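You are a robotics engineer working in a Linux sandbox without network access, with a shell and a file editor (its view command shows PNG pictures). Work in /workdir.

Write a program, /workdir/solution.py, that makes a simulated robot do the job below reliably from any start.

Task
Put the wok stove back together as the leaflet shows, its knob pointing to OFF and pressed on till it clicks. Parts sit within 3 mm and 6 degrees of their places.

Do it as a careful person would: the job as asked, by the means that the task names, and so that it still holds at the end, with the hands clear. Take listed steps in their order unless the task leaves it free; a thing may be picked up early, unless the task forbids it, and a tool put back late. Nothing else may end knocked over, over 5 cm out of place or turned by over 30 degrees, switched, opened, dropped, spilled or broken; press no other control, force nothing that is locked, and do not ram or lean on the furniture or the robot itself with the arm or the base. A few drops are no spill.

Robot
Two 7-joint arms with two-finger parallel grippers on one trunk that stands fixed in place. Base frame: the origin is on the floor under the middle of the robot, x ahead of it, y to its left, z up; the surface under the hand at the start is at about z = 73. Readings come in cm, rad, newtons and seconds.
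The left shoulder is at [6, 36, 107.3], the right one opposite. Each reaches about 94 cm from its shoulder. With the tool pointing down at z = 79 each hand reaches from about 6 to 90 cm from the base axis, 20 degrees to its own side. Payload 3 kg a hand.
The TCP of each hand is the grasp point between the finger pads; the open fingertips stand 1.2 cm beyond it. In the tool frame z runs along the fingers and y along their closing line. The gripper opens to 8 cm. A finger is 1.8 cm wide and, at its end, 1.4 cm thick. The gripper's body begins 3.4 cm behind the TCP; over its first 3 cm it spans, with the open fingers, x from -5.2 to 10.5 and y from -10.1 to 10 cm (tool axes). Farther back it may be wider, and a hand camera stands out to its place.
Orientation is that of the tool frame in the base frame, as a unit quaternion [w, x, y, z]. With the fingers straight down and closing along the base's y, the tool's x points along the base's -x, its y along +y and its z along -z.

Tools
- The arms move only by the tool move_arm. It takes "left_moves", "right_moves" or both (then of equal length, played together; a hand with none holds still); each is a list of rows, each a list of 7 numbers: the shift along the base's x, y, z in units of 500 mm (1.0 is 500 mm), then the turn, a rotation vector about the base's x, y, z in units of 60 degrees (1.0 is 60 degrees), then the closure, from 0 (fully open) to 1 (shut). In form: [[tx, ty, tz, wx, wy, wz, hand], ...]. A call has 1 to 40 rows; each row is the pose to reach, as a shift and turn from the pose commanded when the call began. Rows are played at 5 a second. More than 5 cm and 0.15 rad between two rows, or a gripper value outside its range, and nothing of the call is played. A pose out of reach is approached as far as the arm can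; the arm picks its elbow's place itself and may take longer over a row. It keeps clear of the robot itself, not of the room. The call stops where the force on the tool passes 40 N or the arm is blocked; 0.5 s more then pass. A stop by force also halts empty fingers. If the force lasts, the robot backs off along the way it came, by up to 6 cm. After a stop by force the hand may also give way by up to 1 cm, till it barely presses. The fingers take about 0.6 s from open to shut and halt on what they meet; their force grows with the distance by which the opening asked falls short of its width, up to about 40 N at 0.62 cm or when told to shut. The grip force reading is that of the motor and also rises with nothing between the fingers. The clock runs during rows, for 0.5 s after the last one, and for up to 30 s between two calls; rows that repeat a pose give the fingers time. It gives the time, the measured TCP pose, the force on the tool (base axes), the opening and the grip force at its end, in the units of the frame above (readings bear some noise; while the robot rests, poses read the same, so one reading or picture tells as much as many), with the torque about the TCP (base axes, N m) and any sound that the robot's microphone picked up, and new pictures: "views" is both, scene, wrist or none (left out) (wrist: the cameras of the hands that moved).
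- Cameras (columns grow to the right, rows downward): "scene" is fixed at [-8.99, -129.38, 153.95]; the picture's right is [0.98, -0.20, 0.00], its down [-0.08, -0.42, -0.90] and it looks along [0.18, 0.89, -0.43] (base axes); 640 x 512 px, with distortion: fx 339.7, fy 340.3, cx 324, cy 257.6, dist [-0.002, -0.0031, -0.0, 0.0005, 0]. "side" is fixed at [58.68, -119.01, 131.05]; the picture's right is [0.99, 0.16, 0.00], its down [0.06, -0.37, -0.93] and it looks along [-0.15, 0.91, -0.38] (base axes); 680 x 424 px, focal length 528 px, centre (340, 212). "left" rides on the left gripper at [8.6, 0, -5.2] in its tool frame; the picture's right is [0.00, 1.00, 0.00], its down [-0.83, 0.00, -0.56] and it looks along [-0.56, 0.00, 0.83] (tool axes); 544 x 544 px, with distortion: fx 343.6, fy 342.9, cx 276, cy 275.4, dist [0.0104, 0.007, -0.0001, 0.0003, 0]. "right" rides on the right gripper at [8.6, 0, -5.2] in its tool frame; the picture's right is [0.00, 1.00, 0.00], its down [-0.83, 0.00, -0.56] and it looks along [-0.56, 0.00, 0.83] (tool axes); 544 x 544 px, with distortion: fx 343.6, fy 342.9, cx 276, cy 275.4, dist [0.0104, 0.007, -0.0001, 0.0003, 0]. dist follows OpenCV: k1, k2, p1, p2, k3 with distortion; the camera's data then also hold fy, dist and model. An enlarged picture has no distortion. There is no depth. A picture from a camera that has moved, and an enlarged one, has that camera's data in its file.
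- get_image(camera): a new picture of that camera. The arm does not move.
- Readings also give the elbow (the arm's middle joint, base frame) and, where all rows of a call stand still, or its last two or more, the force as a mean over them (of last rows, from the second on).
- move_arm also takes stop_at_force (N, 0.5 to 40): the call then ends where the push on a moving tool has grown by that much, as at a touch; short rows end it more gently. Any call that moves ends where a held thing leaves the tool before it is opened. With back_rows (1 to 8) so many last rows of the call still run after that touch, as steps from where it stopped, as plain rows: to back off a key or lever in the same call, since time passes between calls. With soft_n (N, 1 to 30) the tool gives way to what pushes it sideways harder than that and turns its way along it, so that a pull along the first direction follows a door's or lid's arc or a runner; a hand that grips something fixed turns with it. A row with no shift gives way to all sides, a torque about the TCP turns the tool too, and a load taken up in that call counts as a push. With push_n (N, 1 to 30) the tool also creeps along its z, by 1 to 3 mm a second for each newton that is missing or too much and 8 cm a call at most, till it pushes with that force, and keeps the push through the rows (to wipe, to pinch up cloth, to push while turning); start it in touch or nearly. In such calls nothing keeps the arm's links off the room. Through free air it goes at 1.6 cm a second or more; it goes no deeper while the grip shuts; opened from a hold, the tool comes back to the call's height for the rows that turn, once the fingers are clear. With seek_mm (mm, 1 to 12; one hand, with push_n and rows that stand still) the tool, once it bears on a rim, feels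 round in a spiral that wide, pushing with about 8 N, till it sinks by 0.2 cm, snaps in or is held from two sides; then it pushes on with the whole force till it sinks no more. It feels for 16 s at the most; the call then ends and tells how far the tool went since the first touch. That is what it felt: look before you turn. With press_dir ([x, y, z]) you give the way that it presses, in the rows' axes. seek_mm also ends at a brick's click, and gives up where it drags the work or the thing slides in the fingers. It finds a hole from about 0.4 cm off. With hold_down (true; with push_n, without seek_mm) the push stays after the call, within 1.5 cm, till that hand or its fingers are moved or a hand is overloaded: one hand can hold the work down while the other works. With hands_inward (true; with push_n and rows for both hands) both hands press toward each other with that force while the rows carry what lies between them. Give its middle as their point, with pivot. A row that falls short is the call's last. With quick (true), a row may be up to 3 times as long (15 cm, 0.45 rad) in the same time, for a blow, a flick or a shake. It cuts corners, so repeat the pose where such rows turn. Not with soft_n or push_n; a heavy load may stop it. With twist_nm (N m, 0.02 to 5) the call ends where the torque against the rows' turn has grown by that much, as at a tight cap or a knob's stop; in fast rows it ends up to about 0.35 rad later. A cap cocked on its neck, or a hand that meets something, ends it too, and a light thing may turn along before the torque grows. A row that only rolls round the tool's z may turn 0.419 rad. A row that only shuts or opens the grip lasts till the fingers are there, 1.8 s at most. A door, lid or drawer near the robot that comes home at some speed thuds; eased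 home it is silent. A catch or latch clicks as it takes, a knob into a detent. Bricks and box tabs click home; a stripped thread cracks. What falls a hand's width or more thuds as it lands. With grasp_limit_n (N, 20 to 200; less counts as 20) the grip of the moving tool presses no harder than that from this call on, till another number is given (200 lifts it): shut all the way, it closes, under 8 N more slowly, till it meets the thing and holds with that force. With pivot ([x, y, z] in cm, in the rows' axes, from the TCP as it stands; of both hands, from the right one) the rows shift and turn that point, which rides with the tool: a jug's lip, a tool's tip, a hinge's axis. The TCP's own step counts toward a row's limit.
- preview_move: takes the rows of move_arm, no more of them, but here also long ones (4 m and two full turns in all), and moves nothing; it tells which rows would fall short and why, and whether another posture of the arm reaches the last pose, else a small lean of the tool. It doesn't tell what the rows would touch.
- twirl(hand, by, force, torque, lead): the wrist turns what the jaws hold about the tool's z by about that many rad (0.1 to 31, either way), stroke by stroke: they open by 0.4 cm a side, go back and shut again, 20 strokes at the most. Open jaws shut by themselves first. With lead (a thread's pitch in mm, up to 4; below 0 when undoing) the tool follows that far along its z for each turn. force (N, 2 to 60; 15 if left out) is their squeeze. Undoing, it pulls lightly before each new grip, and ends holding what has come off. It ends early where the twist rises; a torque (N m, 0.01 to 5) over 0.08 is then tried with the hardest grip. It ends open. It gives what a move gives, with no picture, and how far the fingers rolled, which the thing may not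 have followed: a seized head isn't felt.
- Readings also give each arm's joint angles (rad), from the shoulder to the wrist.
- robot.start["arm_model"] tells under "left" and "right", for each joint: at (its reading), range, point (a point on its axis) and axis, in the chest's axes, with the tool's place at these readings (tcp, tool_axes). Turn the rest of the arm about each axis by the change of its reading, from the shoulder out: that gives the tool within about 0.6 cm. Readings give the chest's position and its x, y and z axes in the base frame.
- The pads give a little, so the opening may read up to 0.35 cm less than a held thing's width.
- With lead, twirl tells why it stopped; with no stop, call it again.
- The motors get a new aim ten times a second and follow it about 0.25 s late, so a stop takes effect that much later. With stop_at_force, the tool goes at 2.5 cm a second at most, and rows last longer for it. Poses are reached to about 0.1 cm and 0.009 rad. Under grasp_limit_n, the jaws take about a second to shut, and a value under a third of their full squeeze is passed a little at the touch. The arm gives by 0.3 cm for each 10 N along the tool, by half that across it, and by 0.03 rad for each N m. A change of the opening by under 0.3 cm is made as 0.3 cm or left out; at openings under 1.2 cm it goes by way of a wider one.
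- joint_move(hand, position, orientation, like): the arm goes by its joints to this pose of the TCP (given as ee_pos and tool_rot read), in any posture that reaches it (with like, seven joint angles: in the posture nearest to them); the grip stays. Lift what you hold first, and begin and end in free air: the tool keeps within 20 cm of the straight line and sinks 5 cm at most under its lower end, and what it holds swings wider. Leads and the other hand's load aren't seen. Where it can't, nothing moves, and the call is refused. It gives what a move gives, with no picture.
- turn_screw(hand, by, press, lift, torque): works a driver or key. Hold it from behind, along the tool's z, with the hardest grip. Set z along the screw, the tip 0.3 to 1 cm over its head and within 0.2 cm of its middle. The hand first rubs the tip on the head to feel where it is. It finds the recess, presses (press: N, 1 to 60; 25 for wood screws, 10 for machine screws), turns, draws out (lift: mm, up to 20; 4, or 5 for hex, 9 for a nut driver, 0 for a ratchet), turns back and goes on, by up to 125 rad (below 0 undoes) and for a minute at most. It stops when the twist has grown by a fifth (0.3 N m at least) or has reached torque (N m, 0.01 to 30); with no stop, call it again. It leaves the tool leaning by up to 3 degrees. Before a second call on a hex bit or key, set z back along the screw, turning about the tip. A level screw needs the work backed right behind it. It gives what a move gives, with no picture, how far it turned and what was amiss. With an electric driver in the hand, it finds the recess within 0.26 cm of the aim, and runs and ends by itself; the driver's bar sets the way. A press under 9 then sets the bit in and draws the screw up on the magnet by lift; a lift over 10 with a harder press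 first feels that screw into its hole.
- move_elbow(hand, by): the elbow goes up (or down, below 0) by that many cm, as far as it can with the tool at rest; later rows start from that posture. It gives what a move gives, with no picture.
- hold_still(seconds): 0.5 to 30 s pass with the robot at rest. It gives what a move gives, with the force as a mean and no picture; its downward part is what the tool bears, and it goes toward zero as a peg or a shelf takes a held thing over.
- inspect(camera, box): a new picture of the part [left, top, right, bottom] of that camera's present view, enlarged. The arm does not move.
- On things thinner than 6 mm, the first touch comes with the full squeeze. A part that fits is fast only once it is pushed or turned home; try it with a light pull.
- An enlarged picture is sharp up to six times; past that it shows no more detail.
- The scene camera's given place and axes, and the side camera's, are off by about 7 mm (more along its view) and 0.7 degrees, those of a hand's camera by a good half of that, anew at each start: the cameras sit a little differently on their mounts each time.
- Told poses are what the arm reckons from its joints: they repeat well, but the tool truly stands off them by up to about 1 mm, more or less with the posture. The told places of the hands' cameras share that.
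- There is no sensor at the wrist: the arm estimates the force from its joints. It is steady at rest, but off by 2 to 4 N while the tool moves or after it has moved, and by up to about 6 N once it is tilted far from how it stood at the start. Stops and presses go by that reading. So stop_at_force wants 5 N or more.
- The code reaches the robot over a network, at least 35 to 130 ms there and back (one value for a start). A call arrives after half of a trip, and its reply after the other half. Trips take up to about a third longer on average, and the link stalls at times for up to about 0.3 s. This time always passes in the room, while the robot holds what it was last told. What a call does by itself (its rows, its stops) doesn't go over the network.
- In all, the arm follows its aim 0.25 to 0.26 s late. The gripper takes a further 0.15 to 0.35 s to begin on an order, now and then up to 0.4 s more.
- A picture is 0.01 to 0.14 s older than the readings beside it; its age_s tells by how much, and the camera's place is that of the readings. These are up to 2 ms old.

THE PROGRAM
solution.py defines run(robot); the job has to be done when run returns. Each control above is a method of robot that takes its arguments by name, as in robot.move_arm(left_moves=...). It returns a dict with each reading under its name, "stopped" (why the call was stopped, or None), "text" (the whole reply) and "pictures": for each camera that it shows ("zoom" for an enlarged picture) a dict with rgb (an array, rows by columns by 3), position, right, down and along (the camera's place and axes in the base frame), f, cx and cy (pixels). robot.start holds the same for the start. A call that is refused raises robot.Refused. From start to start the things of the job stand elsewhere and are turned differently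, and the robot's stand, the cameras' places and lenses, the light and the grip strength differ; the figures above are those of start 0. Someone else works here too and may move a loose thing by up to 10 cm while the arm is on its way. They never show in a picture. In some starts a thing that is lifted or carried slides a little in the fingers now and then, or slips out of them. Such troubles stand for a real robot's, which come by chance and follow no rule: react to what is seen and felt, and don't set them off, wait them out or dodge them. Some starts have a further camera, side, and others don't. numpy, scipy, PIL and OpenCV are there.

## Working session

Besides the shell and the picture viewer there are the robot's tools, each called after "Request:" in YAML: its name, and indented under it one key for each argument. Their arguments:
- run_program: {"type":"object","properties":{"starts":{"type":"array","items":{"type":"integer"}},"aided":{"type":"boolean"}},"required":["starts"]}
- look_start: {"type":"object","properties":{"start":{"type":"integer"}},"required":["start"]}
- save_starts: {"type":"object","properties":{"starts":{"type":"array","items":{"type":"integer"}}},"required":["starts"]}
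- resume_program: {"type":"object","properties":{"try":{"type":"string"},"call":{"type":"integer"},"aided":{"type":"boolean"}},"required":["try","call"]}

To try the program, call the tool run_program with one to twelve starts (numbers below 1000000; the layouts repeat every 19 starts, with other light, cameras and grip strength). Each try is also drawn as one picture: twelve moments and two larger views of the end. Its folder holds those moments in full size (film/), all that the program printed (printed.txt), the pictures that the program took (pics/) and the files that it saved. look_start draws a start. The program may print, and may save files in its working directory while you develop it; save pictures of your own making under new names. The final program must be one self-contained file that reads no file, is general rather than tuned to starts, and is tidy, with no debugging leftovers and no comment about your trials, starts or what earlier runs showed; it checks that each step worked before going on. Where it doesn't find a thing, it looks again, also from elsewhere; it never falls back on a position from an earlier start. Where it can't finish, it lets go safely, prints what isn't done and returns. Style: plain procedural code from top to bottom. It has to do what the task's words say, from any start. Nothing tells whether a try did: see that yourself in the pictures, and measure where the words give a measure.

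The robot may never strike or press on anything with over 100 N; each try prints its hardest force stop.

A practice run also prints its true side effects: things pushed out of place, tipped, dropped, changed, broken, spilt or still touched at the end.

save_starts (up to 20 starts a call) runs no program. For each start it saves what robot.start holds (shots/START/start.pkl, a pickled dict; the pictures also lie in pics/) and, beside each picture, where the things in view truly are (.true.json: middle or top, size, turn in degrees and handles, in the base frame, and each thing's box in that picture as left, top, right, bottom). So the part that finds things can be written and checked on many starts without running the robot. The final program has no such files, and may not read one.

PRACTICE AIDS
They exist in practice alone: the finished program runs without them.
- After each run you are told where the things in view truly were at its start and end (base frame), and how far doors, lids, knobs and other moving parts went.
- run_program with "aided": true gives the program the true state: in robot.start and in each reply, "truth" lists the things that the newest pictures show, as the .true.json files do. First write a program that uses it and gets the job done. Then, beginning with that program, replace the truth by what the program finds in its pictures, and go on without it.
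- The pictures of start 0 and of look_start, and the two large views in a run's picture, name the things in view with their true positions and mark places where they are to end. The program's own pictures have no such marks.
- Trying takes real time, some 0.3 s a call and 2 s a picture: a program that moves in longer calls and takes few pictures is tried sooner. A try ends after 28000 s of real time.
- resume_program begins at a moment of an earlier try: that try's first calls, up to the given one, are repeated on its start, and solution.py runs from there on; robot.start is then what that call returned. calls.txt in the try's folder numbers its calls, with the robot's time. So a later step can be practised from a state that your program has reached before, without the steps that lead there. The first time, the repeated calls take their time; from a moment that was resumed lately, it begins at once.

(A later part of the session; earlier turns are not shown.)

```bash
cd /workdir; python3 dev/odd.py 027 | sed 's/the commanded pose is now the measured one//' | cut -c1-150
```

```text
== 027_start57 layout 0 [416 611s] cpu 54
   [244 365s] STOP row 8 (right hand): force {'right': [-2.6, 1.0, -1.1]}
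== 027_start58 layout 1 [427 603s] cpu 55
   [121 188s]   stove 0.54 [74.18  3.13 81.22] t0.0 h0.3 moved [0.01 0.17 0.  ]
   [125 191s]   stove 0.45 [74.1   3.1  81.22] t0.0 h-0.2 moved [-0.09 -0.03  0.  ]
   [206 303s]   stove 0.54 [74.2   3.11 81.22] t0.0 h-0.1 moved [0.07 0.09 0.  ]
   [210 306s]   stove 0.53 [74.18  3.14 81.22] t0.0 h-0.1 moved [-0.02  0.03  0.  ]
   [403 572s]   stove 0.53 [74.18  3.02 81.22] t0.0 h-0.6 moved [-0.06  0.09  0.  ]
   [413 582s] STOP row 8 (right hand): force {'right': [0.0, -0.4, -0.7]}
   [414 585s] STOP row 5 (right hand): it sank and bears again, or is held from two sides;  {'right': [-1.6, -0.9, 2.7]}
== 027_start59 layout 2 [415 626s] cpu 61
   [255 378s] lower short -0.58 off [ 0.01  0.   -0.58] yaw 44 reach 5.3
== 027_start60 layout 3 [419 605s] cpu 56
   [406 581s] STOP row 6 (right hand): force {'right': [-2.3, -1.1, 1.1]}
   [407 589s] STOP row 5 (right hand): it sank and bears again, or is held from two sides;  {'right': [0.3, -0.7, -0.7]}
== 027_start62 layout 5 [266 410s] cpu 49
   Not done: there is no way to take hold of the wok support
   [263 402s] plan wok support None
   !! no snap
== 027_start63 layout 6 [442 599s] cpu 53
   Not done: the wok support would not go into its seat
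   [345 492s]   measure wok support [0.63, 0.66, 0.68] OK [67.43 -3.64 84.13] t3.6 h-135.5 moved [0.54 0.38 0.11] 3.4deg
   [349 496s]   measure wok support [0.6, 0.72] OK [66.43 -4.38 84.26] t3.9 h-134.4 moved [-0.44 -0.32  0.22] 3.9deg
   [367 515s] lower short 0.41 off [-0.11  0.04  0.41] yaw -135 reach 8.1
   [389 539s] lower short 0.30 off [-0.06  0.01  0.3 ] yaw -135 reach 7.9
   [404 555s] STOP row 16 (left hand): force {'left': [-1.1, 1.0, 0.9]}
   [413 564s] lower short 0.46 off [-0.09  0.01  0.46] yaw -135 reach 8.1
   [428 580s] STOP row 16 (left hand): force {'left': [2.1, 3.1, 0.9]}
   [437 589s] lower short 0.40 off [-0.1  -0.01  0.4 ] yaw -135 reach 8.1
   !! no snap
== 027_start64 layout 7 [412 589s] cpu 53
   [239 352s] STOP row 8 (right hand): force {'right': [-2.1, -0.4, 0.8]}
   [280 404s] STOP row 10 (left hand): force {'left': [-1.3, -0.9, 0.0]}
   [281 408s] STOP row 5 (left hand): it sank and bears again, or is held from two sides;  {'left': [0.1, -1.2, 0.2]}
   [281 408s] lower short -0.25 off [ 0.34  0.08 -0.24] yaw -45 reach 2.5
== 027_start65 layout 8 [410 595s] cpu 50
   [84 142s]   measure drip pan [0.69] OK [68.26 -2.08 84.77] t0.4 h0.9 moved [-0.73  0.   -0.03] 0.7deg
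== 027_start66 layout 9 [421 590s] cpu 54
   [77 124s]   measure drip pan [0.09, 0.15] NO [73.5  35.81 73.87] t4.8 h1.4 moved [ 0.14 -1.73 -0.44] 4.7deg
   [77 124s] PICK FAILED drip pan None
   [77 124s] survey (72, 45, -60, -15)
   [96 153s]   measure drip pan [0.69] OK [69.3   8.68 84.86] t0.3 h-31.4 moved [-0.01  0.73 -0.03] 0.1deg
   [210 310s]   stove 0.53 [69.1   7.91 81.29] t0.0 h-0.3 moved [-0.   -0.22 -0.  ]
   [214 313s]   stove 0.40 [69.1   7.97 81.29] t0.0 h0.0 moved [ 0.    0.07 -0.  ]
   [258 368s] lower short -0.16 off [ 0.03 -0.04 -0.16] yaw 28 reach 3.8
   [398 561s]   stove 0.52 [69.18  7.91 81.29] t0.0 h-0.5 moved [-0.02 -0.06  0.  ]
   [414 578s] lower short -0.19 off [-0.05 -0.04 -0.19] yaw -2 reach 13.9
== 027_start67 layout 10 [411 580s] cpu 57
   [203 299s]   stove 0.52 [74.06  2.94 81.25] t0.0 h0.2 moved [-0.04  0.   -0.  ]
   [207 302s]   stove 0.52 [74.06  2.93 81.25] t0.0 h0.1 moved [ 0.   -0.01 -0.  ]
   [233 340s]   stove 0.53 [73.98  2.82 81.25] t0.0 h0.0 moved [-0.03 -0.03 -0.  ]
   [254 362s] lower short -0.29 off [-0.02  0.01 -0.29] yaw 75 reach 7.0
   [392 554s]   stove 0.43 [74.16  3.01 81.25] t0.0 h0.0 moved [-0.05  0.12 -0.  ]
== 027_start68 layout 11 [497 740s] cpu 80
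   [318 452s] survey (64, -1, 0, -15)
   [322 460s]   measure wok support [0.7, 0.71] NO [95.82 -1.57 73.03] t0.0 h0.2 moved [ 1.09 -0.21  0.  ] 0.0deg
   [323 460s]   measure wok support [0.32, 0.32] NO [72.8  -5.12 74.23] t0.0 h2.0 moved [ 1.04 -0.2  -0.  ] 0.0deg
   [324 460s]   measure wok support [0.36, 0.36] NO [75.69 -5.12 74.23] t0.0 h2.0 moved [ 0.07 -0.1   0.  ] 0.0deg
   [325 460s]   measure wok support [0.22, 0.25] NO [ 88.29 -35.96  73.03] t0.0 h-0.3 moved [ 0.19  0.4  -0.  ] 0.0deg
   [325 460s] survey (80, -12, 170, -35)
   [329 469s]   measure wok support [0.16, 0.16] NO [ 93.84 -45.51  73.03] t0.0 h-7.3 moved [ 0.2  -0.38  0.  ] 0.0deg
   [330 469s]   measure wok support [0.3, 0.28] NO [63.99 -6.61 74.23] t0.0 h-3.3 moved [ 1.6  -0.32  0.  ] 0.0deg
   [331 469s]   measure wok support [0.36, 0.36] NO [71.25 -6.63 74.23] t0.0 h-3.3 moved [ 0.18 -0.34 -0.  ] 0.0deg
   [332 469s]   measure wok support [0.36, 0.38] NO [73.78 -5.65 74.23] t0.0 h-3.1 moved [-1.54  0.64 -0.  ] 0.0deg
   [332 469s] survey (80, 12, -170, -35)
   [369 535s] survey (64, -1, 0, -15)
   [374 545s]   measure wok support [0.69, 0.71] NO [95.09 -1.6  73.02] t0.0 h0.1 moved [ 1.27 -0.23 -0.  ] 0.0deg
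   [375 545s]   measure wok support [0.23, 0.24] NO [ 88.3  -35.99  73.02] t0.0 h-0.6 moved [ 0.65 -0.09 -0.  ] 0.0deg
   [376 545s]   measure wok support [0.32, 0.34] NO [68.81 -5.27 74.22] t0.0 h2.1 moved [ 0.12 -0.34 -0.  ] 0.0deg
   [377 545s]   measure wok support [0.32, 0.32] NO [71.45 -5.14 74.22] t0.0 h2.0 moved [-0.45 -0.12  0.  ] 0.0deg
   [377 545s] survey (80, -12, 170, -35)
   [381 555s]   measure wok support [0.18, 0.16] NO [ 93.97 -45.63  73.02] t0.0 h1.9 moved [ 0.33 -0.5   0.  ] 0.0deg
   [382 555s]   measure wok support [0.37, 0.32] NO [66.2  -6.58 74.22] t0.0 h-3.3 moved [ 2.1  -0.29 -0.  ] 0.0deg
   [383 555s]   measure wok support [0.36, 0.37] NO [73.36 -4.56 74.22] t0.0 h0.4 moved [-0.25  1.39 -0.  ] 0.0deg
   [384 555s]   measure wok support [0.31, 0.38] NO [79.34 -4.57 74.22] t0.0 h0.3 moved [-1.58  1.38 -0.  ] 0.0deg
   [384 555s] survey (80, 12, -170, -35)
   [389 572s] survey (66, -22, 0, -15)
   [394 583s]   measure wok support [0.26, 0.23] NO [ 84.98 -31.57  74.22] t0.0 h-9.7 moved [ 0.16  0.02 -0.  ] 0.0deg
   [395 583s]   measure wok support [0.35, 0.35] NO [ 88.15 -11.12  73.02] t0.0 h1.7 moved [0.25 0.07 0.  ] 0.0deg
   [396 583s]   measure wok support [0.16, 0.14] NO [ 58.22 -52.68  73.02] t0.0 h-0.1 moved [-0.14  0.45 -0.  ] 0.0deg
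   [396 583s] survey (66, 22, 0, -15)
   [401 591s]   measure wok support [0.33, 0.4] NO [72.   20.2  74.21] t0.0 h1.1 moved [ 1.79 -0.65 -0.  ] 0.0deg
   [402 591s]   measure wok support [0.31, 0.39] NO [63.81 20.18 74.21] t0.0 h1.1 moved [ 0.97 -0.66  0.  ] 0.0deg
   [402 591s] survey (42, 1, 0, -30)
   [405 596s]   measure wok support [0.27, 0.26] NO [25.84  8.56 73.01] t0.0 h-4.6 moved [ 0.23 -0.12 -0.  ] 0.0deg
   [405 596s] survey (48, -38, 0, -25)
   [409 603s]   measure wok support [0.26, 0.42] NO [ 85.63 -42.65  73.01] t0.0 h-5.4 moved [ 0.72  1.25 -0.  ] 0.0deg
   [410 603s]   measure wok support [0.32, 0.33] NO [ 85.43 -31.26  73.01] t0.0 h8.4 moved [-0.4  -0.17  0.  ] 0.0deg
   [411 603s]   measure wok support [0.23, 0.3] NO [ 53.08 -32.55  73.01] t0.0 h-0.9 moved [-0.63  0.48 -0.  ] 0.0deg
   [412 603s]   measure wok support [0.28, 0.26] NO [ 72.31 -32.7   73.01] t0.0 h-2.7 moved [-0.82  0.12 -0.  ] 0.0deg
   [412 603s] survey (48, 38, 0, -25)
   [417 609s]   measure wok support [0.3, 0.32] NO [27.28 33.65 73.01] t0.0 h2.5 moved [ 0.99 -0.06 -0.  ] 0.0deg
   [417 609s] survey (72, -45, 60, -15)
   [421 616s]   measure wok support [0.34, 0.35] NO [ 37.83 -57.7   73.01] t0.0 h1.3 moved [-0.03  0.17  0.  ] 0.0deg
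   [422 616s]   measure wok support [0.24, 0.23] NO [ 92.52 -53.35  73.01] t0.0 h1.3 moved [ 0.15  0.04 -0.  ] 0.0deg
   [423 616s]   measure wok support [0.34, 0.43] NO [ 46.57 -58.96  73.01] t0.0 h-0.9 moved [ 0.86 -0.91  0.  ] 0.0deg
   [424 616s]   measure wok support [0.24, 0.27] NO [ 80.02 -53.75  73.01] t0.0 h-3.0 moved [-1.25 -0.48 -0.  ] 0.0deg
   [424 616s] survey (72, 45, -60, -15)
== 027_start69 layout 12 [478 732s] cpu 75
   Not done: the gas knob was not found
   [259 385s] lower short -0.27 off [ 0.07  0.03 -0.27] yaw 46 reach 4.5
   [389 578s]   measure gas knob [0.02, 0.03] NO [ 58.85 -34.31  73.91] t33.5 h-133.4 moved [-0.14 -1.49 -0.22] 34.2deg
   [389 578s] PICK FAILED gas knob None
   [389 578s] survey (48, -38, 0, -25)
   [407 616s] OPENING CHANGED 3.75 3.63 [56.14 -1.93 86.93] t179.8 h-179.8
   [409 617s]   measure gas knob [0.85] OK [56.17 -1.92 83.32] t1.1 h90.2 moved [ 0.06  0.03 -1.2 ] 1.1deg
   [416 626s] STOP row 13 (right hand): force {'right': [-1.5, -0.7, 2.1]}
   [426 637s] NOT SEATED gas knob [-0.02  0.   -0.1 ] t0.6 h10.7
   [429 642s] PICK FAILED gas knob None
   [429 642s] survey (64, -1, 0, -15)
   [432 645s]   measure gas knob [0.38, 0.49] NO [ 85.59 -19.44  74.9 ] t39.5 h-4.1 moved [ 0.36 -0.57  0.74] 39.5deg
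   [433 645s]   measure gas knob [0.4, 0.5] NO [ 90.02 -21.4   72.77] t30.3 h-1.2 moved [-1.52 -1.3  -0.19] 30.3deg
   [433 645s] survey (42, 1, 0, -30)
   [436 654s] survey (66, -22, 0, -15)
   [440 661s]   measure gas knob [0.53, 0.51] NO [ 90.1  -30.52  73.32] t1.8 h0.1 moved [-0.08  0.12  0.36] 1.8deg
   [441 661s]   measure gas knob [0.38, 0.82] NO [ 95.09 -19.09  72.92] t46.9 h6.0 moved [ 0.63  1.01 -0.04] 46.9deg
   [441 661s] survey (80, -12, 170, -35)
   [445 670s]   measure gas knob [0.41, 0.57] NO [ 92.67 -17.6   74.5 ] t33.8 h6.8 moved [-1.38  0.45  1.54] 33.8deg
   [446 670s]   measure gas knob [0.37, 0.45] NO [ 93.92 -43.52  73.7 ] t44.1 h0.4 moved [ 1.1  -1.47  0.74] 44.1deg
   [447 670s]   measure gas knob [0.36, 0.4] NO [ 87.   -46.12  73.76] t19.2 h0.4 moved [0.13 0.24 0.8 ] 19.2deg
   [448 670s]   measure gas knob [0.27, 0.3] NO [ 86.27 -15.15  75.46] t30.5 h-5.9 moved [-1.14 -0.85  1.3 ] 30.5deg
   [448 670s] survey (66, 22, 0, -15)
   [453 684s]   measure gas knob [0.2, 0.26] NO [59.52 19.26 74.56] t45.9 h-4.6 moved [0.47 1.37 0.4 ] 45.9deg
   [454 684s]   measure gas knob [0.18, 0.26] NO [59.17 25.03 73.9 ] t56.4 h3.8 moved [ 0.12  1.97 -0.26] 56.4deg
   [455 684s]   measure gas knob [0.21, 0.24] NO [59.75 26.46 74.6 ] t54.2 h8.7 moved [ 0.7  -2.07  0.44] 54.2deg
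   [455 684s] survey (80, 12, -170, -35)
   [458 694s] survey (48, -38, 0, -25)
   [462 704s] survey (48, 38, 0, -25)
   [466 709s]   measure gas knob [0.24, 0.25] NO [23.21 46.81 73.06] t18.6 h0.4 moved [-0.69  0.17  0.1 ] 18.6deg
   [466 709s] survey (72, -45, 60, -15)
   [470 716s]   measure gas knob [0.35, 0.48] NO [ 88.42 -42.74  73.49] t35.0 h0.2 moved [0.52 0.54 0.53] 35.0deg
   [471 716s]   measure gas knob [0.43, 0.46] NO [ 97.32 -19.34  72.88] t32.6 h-5.1 moved [ 1.22  0.3  -0.08] 32.6deg
   [472 716s]   measure gas knob [0.31, 0.34] NO [ 86.28 -18.84  74.42] t39.9 h-5.9 moved [-0.91 -0.57  0.26] 39.9deg
   [472 716s] survey (72, 45, -60, -15)
```

```bash
cd /workdir && wc -l dev/src/*.py && cat dev/src/a_*.py dev/src/b_*.py
```

```text
  248 dev/src/a_geometry.py
  158 dev/src/b_vision.py
  128 dev/src/c_search.py
  145 dev/src/d_arms.py
  196 dev/src/e_find.py
   70 dev/src/f_plan.py
  178 dev/src/g_work.py
 1123 total
"""Puts the wok stove back together in the leaflet's order.

Lengths are in cm and poses are 4 x 4 matrices in the base frame. Each thing has a model of
solids and edges. The edges are fitted to the hand cameras' pictures to tell where the thing
is; the solids tell what hides it and what a hand would run into.
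"""
from functools import lru_cache
from types import SimpleNamespace

import cv2
import numpy as np
from scipy.optimize import least_squares
from scipy.spatial.transform import Rotation

HANDS = ("left", "right")
UP = np.array([0.0, 0.0, 1.0])


# ---------------------------------------------------------------- poses

def shift(x, y, z):
    pose = np.eye(4)
    pose[:3, 3] = x, y, z
    return pose


def spin(vector):
    pose = np.eye(4)
    pose[:3, :3] = cv2.Rodrigues(np.asarray(vector, float))[0]
    return pose


def turn(axis, degrees):
    return spin(np.radians(degrees) * np.eye(3)["xyz".index(axis)])


def spin_at(point, vector):
    return shift(*point) @ spin(vector) @ shift(*-np.asarray(point))


def raised(pose, height):
    return shift(0, 0, height) @ pose


def rotation_of(pose):
    return Rotation.from_matrix(pose[:3, :3]).as_rotvec()


def inverse(pose):
    return np.linalg.inv(pose)


def carry(pose, points):
    return np.asarray(points) @ pose[:3, :3].T + pose[:3, 3]


def unit(vectors):
    return vectors / (np.linalg.norm(vectors, axis=-1, keepdims=True) + 1e-12)


def dot(a, b):
    return (a * b).sum(-1)


def tilt_of(pose):
    return np.degrees(np.arccos(np.clip(pose[2, 2], -1, 1)))


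def heading_of(vector):
    return np.degrees(np.arctan2(vector[1], vector[0]))


def wrap(degrees):
    return (degrees + 180) % 360 - 180


# ---------------------------------------------------------------- models

def outline_normals(corners):
    """Outward normal of each side of an anticlockwise polygon; side k begins at corner k."""
    sides = np.roll(corners, -1, 0) - corners
    return unit(sides[:, ::-1] * [1, -1])


def ring(r0, r1, z0, z1, inner=0.0, outer=0.0, foot=0.0):
    """A ring or disc about z, with chamfers inside and outside its top and round its foot.

    An edge sample holds its point, its direction and the normals of its two faces.
    """
    corners = [(r0, z0), (r1 - foot, z0), (r1, z0 + foot), (r1, z1 - outer),
               (r1 - outer, z1), (r0 + inner, z1), (r0, z1 - inner)]
    corners = np.array(list(dict.fromkeys(corners)), float)
    normals = outline_normals(corners)
    edges = []
    for (r, z), a, b in zip(corners, np.roll(normals, 1, 0), normals):
        if r > 0:
            angle = np.linspace(0, 2 * np.pi, int(20 + 9 * r), endpoint=False)
            out = np.stack([np.cos(angle), np.sin(angle), 0 * angle], 1)
            edges.append(np.stack([r * out + z * UP, np.cross(UP, out),
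                                   a[0] * out + a[1] * UP, b[0] * out + b[1] * UP], 1))
    edges = np.concatenate(edges)
    low, high = z0 + foot, z1 - max(inner, outer)
    rings = [(r0, r1 - foot, z0, high), (r0, r1, low, high), (r0 + inner, r1 - outer, low, z1)]
    return SimpleNamespace(edges=edges, rounding=np.zeros(len(edges)),
                           rings=list(dict.fromkeys(rings)), blocks=[])


def block(corners, half, pose=np.eye(4), spacing=0.25, rounding=0.0):
    """A convex anticlockwise outline in x and z, reaching `half` to either side in y."""
    corners = np.array(corners, float)
    points = np.insert(corners, 1, 0, axis=1)
    normals = np.insert(outline_normals(corners), 1, 0, axis=1)
    side = np.array([0.0, 1.0, 0.0])
    lines = []
    for k, point in enumerate(points):
        following = points[(k + 1) % len(points)]
        lines.append((point - half * side, point + half * side, normals[k - 1], normals[k]))
        lines += [(point + half * s, following + half * s, normals[k], s) for s in (side, -side)]
    edges = []
    for a, b, first, second in lines:
        count = max(2, int(np.linalg.norm(b - a) / spacing))
        edges += [(a + (b - a) * (k + 0.5) / count, unit(b - a), first, second) for k in range(count)]
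    edges = np.array(edges) @ pose[:3, :3].T
    edges[:, 0] += pose[:3, 3]
    faces = np.vstack([normals, side, -side]) @ pose[:3, :3].T
    offsets = np.append(dot(normals, points), [half, half]) + faces @ pose[:3, 3]
    return SimpleNamespace(edges=edges, rounding=np.full(len(edges), rounding),
                           rings=[], blocks=[(faces, offsets)])


def box(x0, x1, half, z0, z1, **options):
    return block([(x0, z0), (x1, z0), (x1, z1), (x0, z1)], half, **options)


def depth_outside(shape, points):
    """About how far each point lies outside the shape (below 0: inside)."""
    radius, z = np.hypot(points[:, 0], points[:, 1]), points[:, 2]
    gaps = [np.maximum.reduce([r0 - radius if r0 else z0 - z, radius - r1, z0 - z, z - z1])
            for r0, r1, z0, z1 in shape.rings]
    gaps += [(points @ faces.T - offsets).max(1) for faces, offsets in shape.blocks]
    return np.min(gaps, 0)


def join(*pieces):
    """One shape of several, without the edges that lie buried in another piece."""
    edges, rounding = [], []
    for piece in pieces:
        beside = [piece.edges[:, 0] + 0.04 * piece.edges[:, k] - 0.04 * piece.edges[:, 5 - k] for k in (2, 3)]
        free = np.ones(len(piece.edges), bool)
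        for other in pieces:
            if other is not piece:
                free &= (depth_outside(other, beside[0]) > 0) & (depth_outside(other, beside[1]) > 0)
        edges.append(piece.edges[free])
        rounding.append(piece.rounding[free])
    return SimpleNamespace(edges=np.concatenate(edges), rounding=np.concatenate(rounding),
                           rings=[r for piece in pieces for r in piece.rings],
                           blocks=[b for piece in pieces for b in piece.blocks])


def socket_at(pose):
    """Four walls round a slot for a support's foot."""
    options = dict(rounding=0.04, spacing=0.14)
    ends = [box(x - 0.2, x + 0.2, 0.95, 0, 1.8, pose=pose, **options) for x in (-1.15, 1.15)]
    sides = [box(-0.95, 0.95, 0.2, 0, 1.8, pose=pose @ shift(0, y, 0), **options) for y in (-0.75, 0.75)]
    return join(*ends, *sides)


def spindle_at(pose):
    """A pin's edges, with a square core as its solid."""
    pin = ring(0, 0.3, 0, 1.4, outer=0.1)
    return SimpleNamespace(edges=carry_edges(pose, pin.edges), rounding=pin.rounding, rings=[],
                           blocks=box(-0.135, 0.135, 0.135, 0, 1.37, pose=pose).blocks)


def carry_edges(pose, edges):
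    edges = edges @ pose[:3, :3].T
    edges[:, 0] += pose[:3, 3]
    return edges


@lru_cache(maxsize=None)
def fingers(opening):
    pieces = []
    for degrees in (90, -90):
        pose = turn("z", degrees) @ shift(opening / 2, 0, 0)
        pieces += [box(0, 1.45, 0.9, -0.7, 1.2, pose=pose, spacing=0.3),
                   block([(1.5, -2.3), (2.7, -2.3), (1.45, -0.55), (0.7, -0.7)], 1.0, pose, spacing=0.4),
                   box(1.0, 2.7, 1.05, -3.5, -2.3, pose=pose, spacing=0.5)]
    return join(*pieces)


# The stove's origin is on its top plate under the burner's middle; its knob is towards -x.
SOCKETS = [turn("z", degrees) @ shift(10.2, 0, 0) for degrees in (-45, 45, -135, 135)]
SPINDLE = shift(-13.0, 0, 0)
COLLAR = ring(2.04, 3.0, 0, 1.6, inner=0.17, outer=0.07)
FITTINGS = join(COLLAR, spindle_at(SPINDLE), *[socket_at(pose) for pose in SOCKETS])
CASING = box(-15.7, 12.1, 12.9, -6.0, -0.02, spacing=0.7, rounding=0.2)
STOVE = join(FITTINGS, CASING)
STOVE_HEIGHT = 7.0
BOARD_HEIGHT = 1.2
BOARD = box(-17, 17, 40, -BOARD_HEIGHT, 0, spacing=0.8, rounding=0.3)
TABLE = box(-100, 100, 100, -5, 0, spacing=200)
HOLDER = box(-1.45, 1.45, 1.05, 0, 1.8, spacing=0.5)

# The hand without its fingers, in the tool frame: body, box at its back, camera, wrist.
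PALM = join(block([(-3.1, -11), (3.1, -11), (2.1, -3.4), (-2.1, -3.4)], 10.2, spacing=0.7),
            box(-5.2, -3.0, 1.75, -8.2, -4.4, spacing=0.7),
            block([(7.5, -6.3), (9.1, -8.3), (11.1, -6.9), (9.7, -4.8)], 1.6, spacing=0.5),
            ring(0, 4.5, -25, -11))

# Room to keep out of, beyond the board's far edge, where the leaflet leans.
BEHIND_BOARD = block([(17, -BOARD_HEIGHT), (47, -BOARD_HEIGHT), (47, 40)], 70, spacing=200)


def part(name, shape, seats, entry, width, tips, wall=0.0, slack=0.8, grips=None, standing=None, tight=False):
    """A part's origin is under its middle, or under a support's foot.

    seats: where it belongs on the stove; entry: how far above a seat it meets what guides it
    width: what the fingers close on; wall: how far off its middle that is
    tips: heights for the fingertips, best first; slack: how far the fingers open to let go
    grips: the hand's turns on it, if it matters which way it points in its seat
    standing: what shows of it while it stands in a holder
    """
    return SimpleNamespace(**locals())


PAN = part("drip pan", join(ring(3.1, 7.7, 0, 0.35, inner=0.12), ring(7.7, 8.2, 0, 1.7, outer=0.05, foot=0.35)),
           [shift(0, 0, 0)], entry=1.6, width=0.56, tips=(0.6, 0.85), wall=7.92)
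BASE = part("burner base", join(ring(0, 1.95, 0, 1.5, foot=0.2), ring(0, 5.2, 1.5, 2.3, outer=0.05),
                                ring(0, 3.53, 2.3, 2.88, outer=0.15), ring(0, 1.1, 2.88, 4.7, outer=0.15)),
            [shift(0, 0, 0.1)], entry=1.5, width=2.2, tips=(3.1, 3.4))
FLAME_RING = part("flame ring", ring(3.6, 5.2, 0, 1.4, inner=0.09, outer=0.06),
                  [shift(0, 0, 2.4)], entry=0.6, width=1.7, tips=(0.72,), wall=4.34, slack=0.6)
RING_CAP = part("ring cap", join(ring(3.1, 3.5, 0, 0.7, foot=0.06), ring(3.1, 5.4, 0.7, 1.4, outer=0.06)),
                [shift(0, 0, 3.1)], entry=0.7, width=2.42, tips=(0.4, 0.7), wall=4.19, slack=0.34)
CROWN = part("burner crown", ring(1.15, 2.05, 0, 2.6, inner=0.125, outer=0.06, foot=0.06),
             [shift(0, 0, 2.98)], entry=1.82, width=4.1, tips=(1.68,))
CENTRE_CAP = part("centre cap", join(ring(0, 1.08, 0, 0.7, foot=0.15), ring(0, 2.35, 0.7, 1.6, outer=0.2)),
                  [shift(0, 0, 4.88)], entry=0.7, width=4.7, tips=(0.4, 0.75), tight=True)
POST_AND_ARM = (block([(-0.9, 1.87), (1.6, 1.87), (1.6, 9.0), (0.65, 9.2), (-0.9, 8.6)], 0.5, rounding=0.06),
                block([(-4.0, 6.7), (-0.9, 6.3), (-0.9, 8.6), (-4.0, 7.4)], 0.5, rounding=0.06))
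SUPPORT = part("wok support", join(box(-0.9, 0.9, 0.5, 0, 1.87, spacing=0.14, rounding=0.06), *POST_AND_ARM),
               SOCKETS, entry=1.8, width=1.0, tips=(5.8, 6.5, 7.2), slack=1.0, grips=(0, 180),
               standing=join(*POST_AND_ARM))
# The knob's white pointer lies along its x; OFF is printed on the spindle's +y side.
KNOB = part("gas knob", ring(0, 1.9, 0, 2.4, outer=0.2),
            [SPINDLE @ shift(0, 0, 0.1) @ turn("z", 90)], entry=1.3, width=3.8, tips=(0.7, 1.2), grips=range(0, 360, 10), tight=True)
LEAFLET_ORDER = (PAN, BASE, FLAME_RING, RING_CAP, CROWN, CENTRE_CAP, SUPPORT, KNOB)


# ---------------------------------------------------------------- pictures

def thing(shape, pose, margin=0.0):
    return SimpleNamespace(shape=shape, pose=pose, margin=margin)


def told_camera(picture):
    pose = shift(*picture["position"])
    axes = np.transpose([picture["right"], picture["down"], picture["along"]])
    pose[:3, :3] = Rotation.from_matrix(axes).as_matrix()
    return pose


def make_view(picture, camera, in_front):
    """A picture made ready for finding edges; `in_front` lists what may hide them."""
    image = cv2.GaussianBlur(np.sqrt(picture["rgb"].astype(np.float32) / 255 + 0.01), (0, 0), 0.9)
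    dx, dy = (cv2.Sobel(image, cv2.CV_32F, *order, scale=1 / 8) for order in ((1, 0), (0, 1)))
    xx, yy, xy = dot(dx, dx), dot(dy, dy), dot(dx, dy)
    grain = max(float(np.sqrt(np.percentile(xx + yy, 35))), 0.0012)
    xx, yy, xy = (cv2.GaussianBlur(a, (0, 0), 1.3) for a in (xx, yy, xy))
    slant = np.dstack([xx - yy, 2 * xy]) / (xx + yy + (2.5 * grain + 0.008) ** 2)[..., None]
    return SimpleNamespace(rgb=picture["rgb"], image=image, slant=slant, grain=grain, camera=camera,
                           to_camera=inverse(camera), f=picture["f"], in_front=in_front,
                           centre=np.array([picture["cx"], picture["cy"]]) - 0.5)


def project(view, points):
    local = carry(view.to_camera, points)
    return view.centre + view.f * local[..., :2] / np.maximum(local[..., 2:], 1e-3)


def in_picture(view, pixels, border=4):
    return ((pixels > border) & (pixels < np.array(view.image.shape[1::-1]) - border)).all(-1)


def sample(image, pixels):
    pixels = pixels.astype(np.float32)
    return cv2.remap(image, pixels[..., 0], pixels[..., 1], cv2.INTER_LINEAR)


def hidden_by(other, points, eye):
    """Which lines of sight from the points to the eye pass through the other thing."""
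    to_local = inverse(other.pose)
    start = carry(to_local, points)
    ray = carry(to_local, eye) - start + 1e-9
    grow = other.margin - 0.02
    hidden = np.zeros(len(points), bool)
    closest = -dot(start[:, :2], ray[:, :2]) / dot(ray[:, :2], ray[:, :2])
    for r0, r1, z0, z1 in other.shape.rings:
        ends = np.sort((np.array([[z0 - grow], [z1 + grow]]) - start[:, 2]) / ray[:, 2], 0).clip(0, 1)
        along = np.vstack([ends, closest.clip(*ends)])
        radius = np.hypot(start[:, 0] + along * ray[:, 0], start[:, 1] + along * ray[:, 1])
        hidden |= (ends[1] > ends[0]) & (radius[2] < r1 + grow) & (radius.max(0) > r0 - grow)
    for faces, offsets in other.shape.blocks:
        rate = ray @ faces.T
        along = (offsets + grow - start @ faces.T) / rate
        hidden |= np.where(rate < 0, along, 0).max(1) < np.where(rate > 0, along, 1).min(1)
    return hidden


def visible_edges(view, shape, pose, others):
    """Points and directions of the edges in sight, and the directions across them."""
    edges = carry_edges(pose, shape.edges)
    eye = view.camera[:3, 3]
    facing = dot(edges[:, 2:], unit(eye - edges[:, :1])) > 0.03
    end_on = abs(dot(edges[:, 1], unit(eye - edges[:, 0]))) > 0.95
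    keep = np.flatnonzero(facing.any(1) & ~end_on & in_picture(view, project(view, edges[:, 0])))
    for other in [thing(shape, pose), *view.in_front, *others]:
        keep = keep[~hidden_by(other, edges[keep, 0], eye)]
    points, along, first, second = edges[keep].transpose(1, 0, 2)
    across = unit(np.cross(along, eye - points))
    corner = (first + second) / (1 + dot(first, second))[:, None]
    outline = across * np.sign(dot(across, corner))[:, None]
    surface = np.where(facing[keep].all(1)[:, None], unit(corner), outline)
    return points + shape.rounding[keep, None] * (surface - corner), along, across


def edge_offsets(view, points, along, across, reach):
    """How far across each model edge the picture's edge lies, and how clear it is (0 to 1)."""
    pixel = carry(view.to_camera, points)[:, 2] / view.f
    at = project(view, points)
    step = project(view, points + pixel[:, None] * across) - at
    slide = unit(project(view, points + pixel[:, None] * along) - at)
    width = np.maximum(reach / pixel, 1.0)[:, None]
    steps = np.arange(-int(2.2 * width.max()) - 3, int(2.2 * width.max()) + 4)
    line = at[:, None] + steps[:, None] * step[:, None]
    profile = sum(sample(view.image, line + a * slide[:, None]) for a in (-2, 0, 2)) / 3
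    slope = np.linalg.norm(profile[:, 2:] - profile[:, :-2], axis=2) / 2
    before, here, after, steps = slope[:, :-2], slope[:, 1:-1], slope[:, 2:], steps[2:-2]
    peak = (here >= before) & (here > after) & in_picture(view, line[:, 2:-2], 3)
    strength = np.maximum(here - 1.3 * view.grain, 0) * peak
    best = (np.sqrt(strength) * np.exp(-0.5 * (steps / width) ** 2)).argmax(1)
    before, here, after, strength = (a[np.arange(len(best)), best] for a in (before, here, after, strength))
    fraction = 0.5 * (before - after) / np.minimum(before - 2 * here + after, -1e-6)
    return (steps[best] + fraction.clip(-1, 1)) * pixel, np.minimum(strength / (2 * view.grain + 0.006), 1), pixel


COARSE = (0.3, 0.2, 0.14, 0.1, 0.07, 0.05, 0.03)
FINE = (0.1, 0.07, 0.05, 0.03, 0.02)
FREE = (0, 0, 0, 0, 0, 0)
LEVEL = (0, 0, 300, 3e4, 3e4, 0)
CLAMPED = (0, 0, 0, 3e3, 3e3, 3e3)


def fit(views, shape, pose, others=(), reaches=COARSE, stiff=FREE):
    """Moves a model on to the pictures' edges. Gives its pose and the share of edges that match.

    `stiff` weighs against shifts along, then turns about, the base's x, y and z.
    """
    first = pose
    for k, reach in enumerate(reaches):
        if k % 2 == 0:
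            local = [[a @ pose[:3, :3] for a in (points - pose[:3, 3], along)]
                     for points, along, _ in (visible_edges(view, shape, pose, others) for view in views)]
        found = []
        for view, (points, along) in zip(views, local):
            if len(points):
                points, along = carry(pose, points), along @ pose[:3, :3].T
                across = unit(np.cross(along, view.camera[:3, 3] - points))
                found.append((points, across, *edge_offsets(view, points, along, across, reach)))
        if sum(len(f[0]) for f in found) < 25:
            return pose, 0.0
        points, across, offsets, clear, pixel = (np.concatenate(a) for a in zip(*found))
        middle = points.mean(0)
        slopes = np.hstack([across, np.cross(points - middle, across)])
        so_far = pose @ inverse(first)
        moved = np.append(middle - carry(inverse(so_far), middle), rotation_of(so_far))
        damping = np.array([0.05, 0.05, 0.05, 0.4, 0.4, 0.4])
        change = np.zeros(6)
        for spread in (1.5, 0.8, 0.5, 0.5):
            weight = clear / (1 + ((offsets - slopes @ change) / (spread * np.maximum(reach, pixel))) ** 2) ** 2
            weighted = slopes.T * weight
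            change = np.linalg.solve(weighted @ slopes + np.diag(damping + stiff), weighted @ offsets - stiff * moved)
        pose = shift(*change[:3]) @ spin_at(middle, change[3:]) @ pose
    misfit = (offsets - slopes @ change) / np.hypot(0.015, 0.7 * pixel)
    return pose, float(np.mean(clear * np.exp(-0.5 * misfit ** 2)))


def sweep(view, shape, pose, half, others=(), samples=90):
    """Slides a model over a level square. Gives the best match and the pose there."""
    points, along, _ = visible_edges(view, shape, pose, others)
    if len(points) < 30:
        return 0.0, pose
    chosen = np.linspace(0, len(points) - 1, min(samples, len(points))).astype(int)
    points, along = points[chosen], along[chosen]
    line = unit(project(view, points + 0.01 * along) - project(view, points))
    slant = np.stack([line[:, 1] ** 2 - line[:, 0] ** 2, -2 * line[:, 0] * line[:, 1]], 1).astype(np.float32)
    count = int(np.ceil(half * view.f / np.linalg.norm(pose[:3, 3] - view.camera[:3, 3]) / 2.5))
    steps = np.linspace(-half, half, 2 * min(count, 20) + 1)
    grid = np.stack(np.meshgrid(steps, steps, 0), -1).reshape(-1, 3)
    x, y, z = (np.float32(a)[:, None] + np.float32(b) for a, b in
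               zip(view.to_camera[:3, :3] @ grid.T, carry(view.to_camera, points).T))
    found = cv2.remap(view.slant, x / z * view.f + np.float32(view.centre[0]),
                      y / z * view.f + np.float32(view.centre[1]), cv2.INTER_LINEAR)
    match = found.reshape(len(grid), -1) @ slant.ravel() / len(points)
    return float(match.max()), shift(*grid[match.argmax()]) @ pose
```

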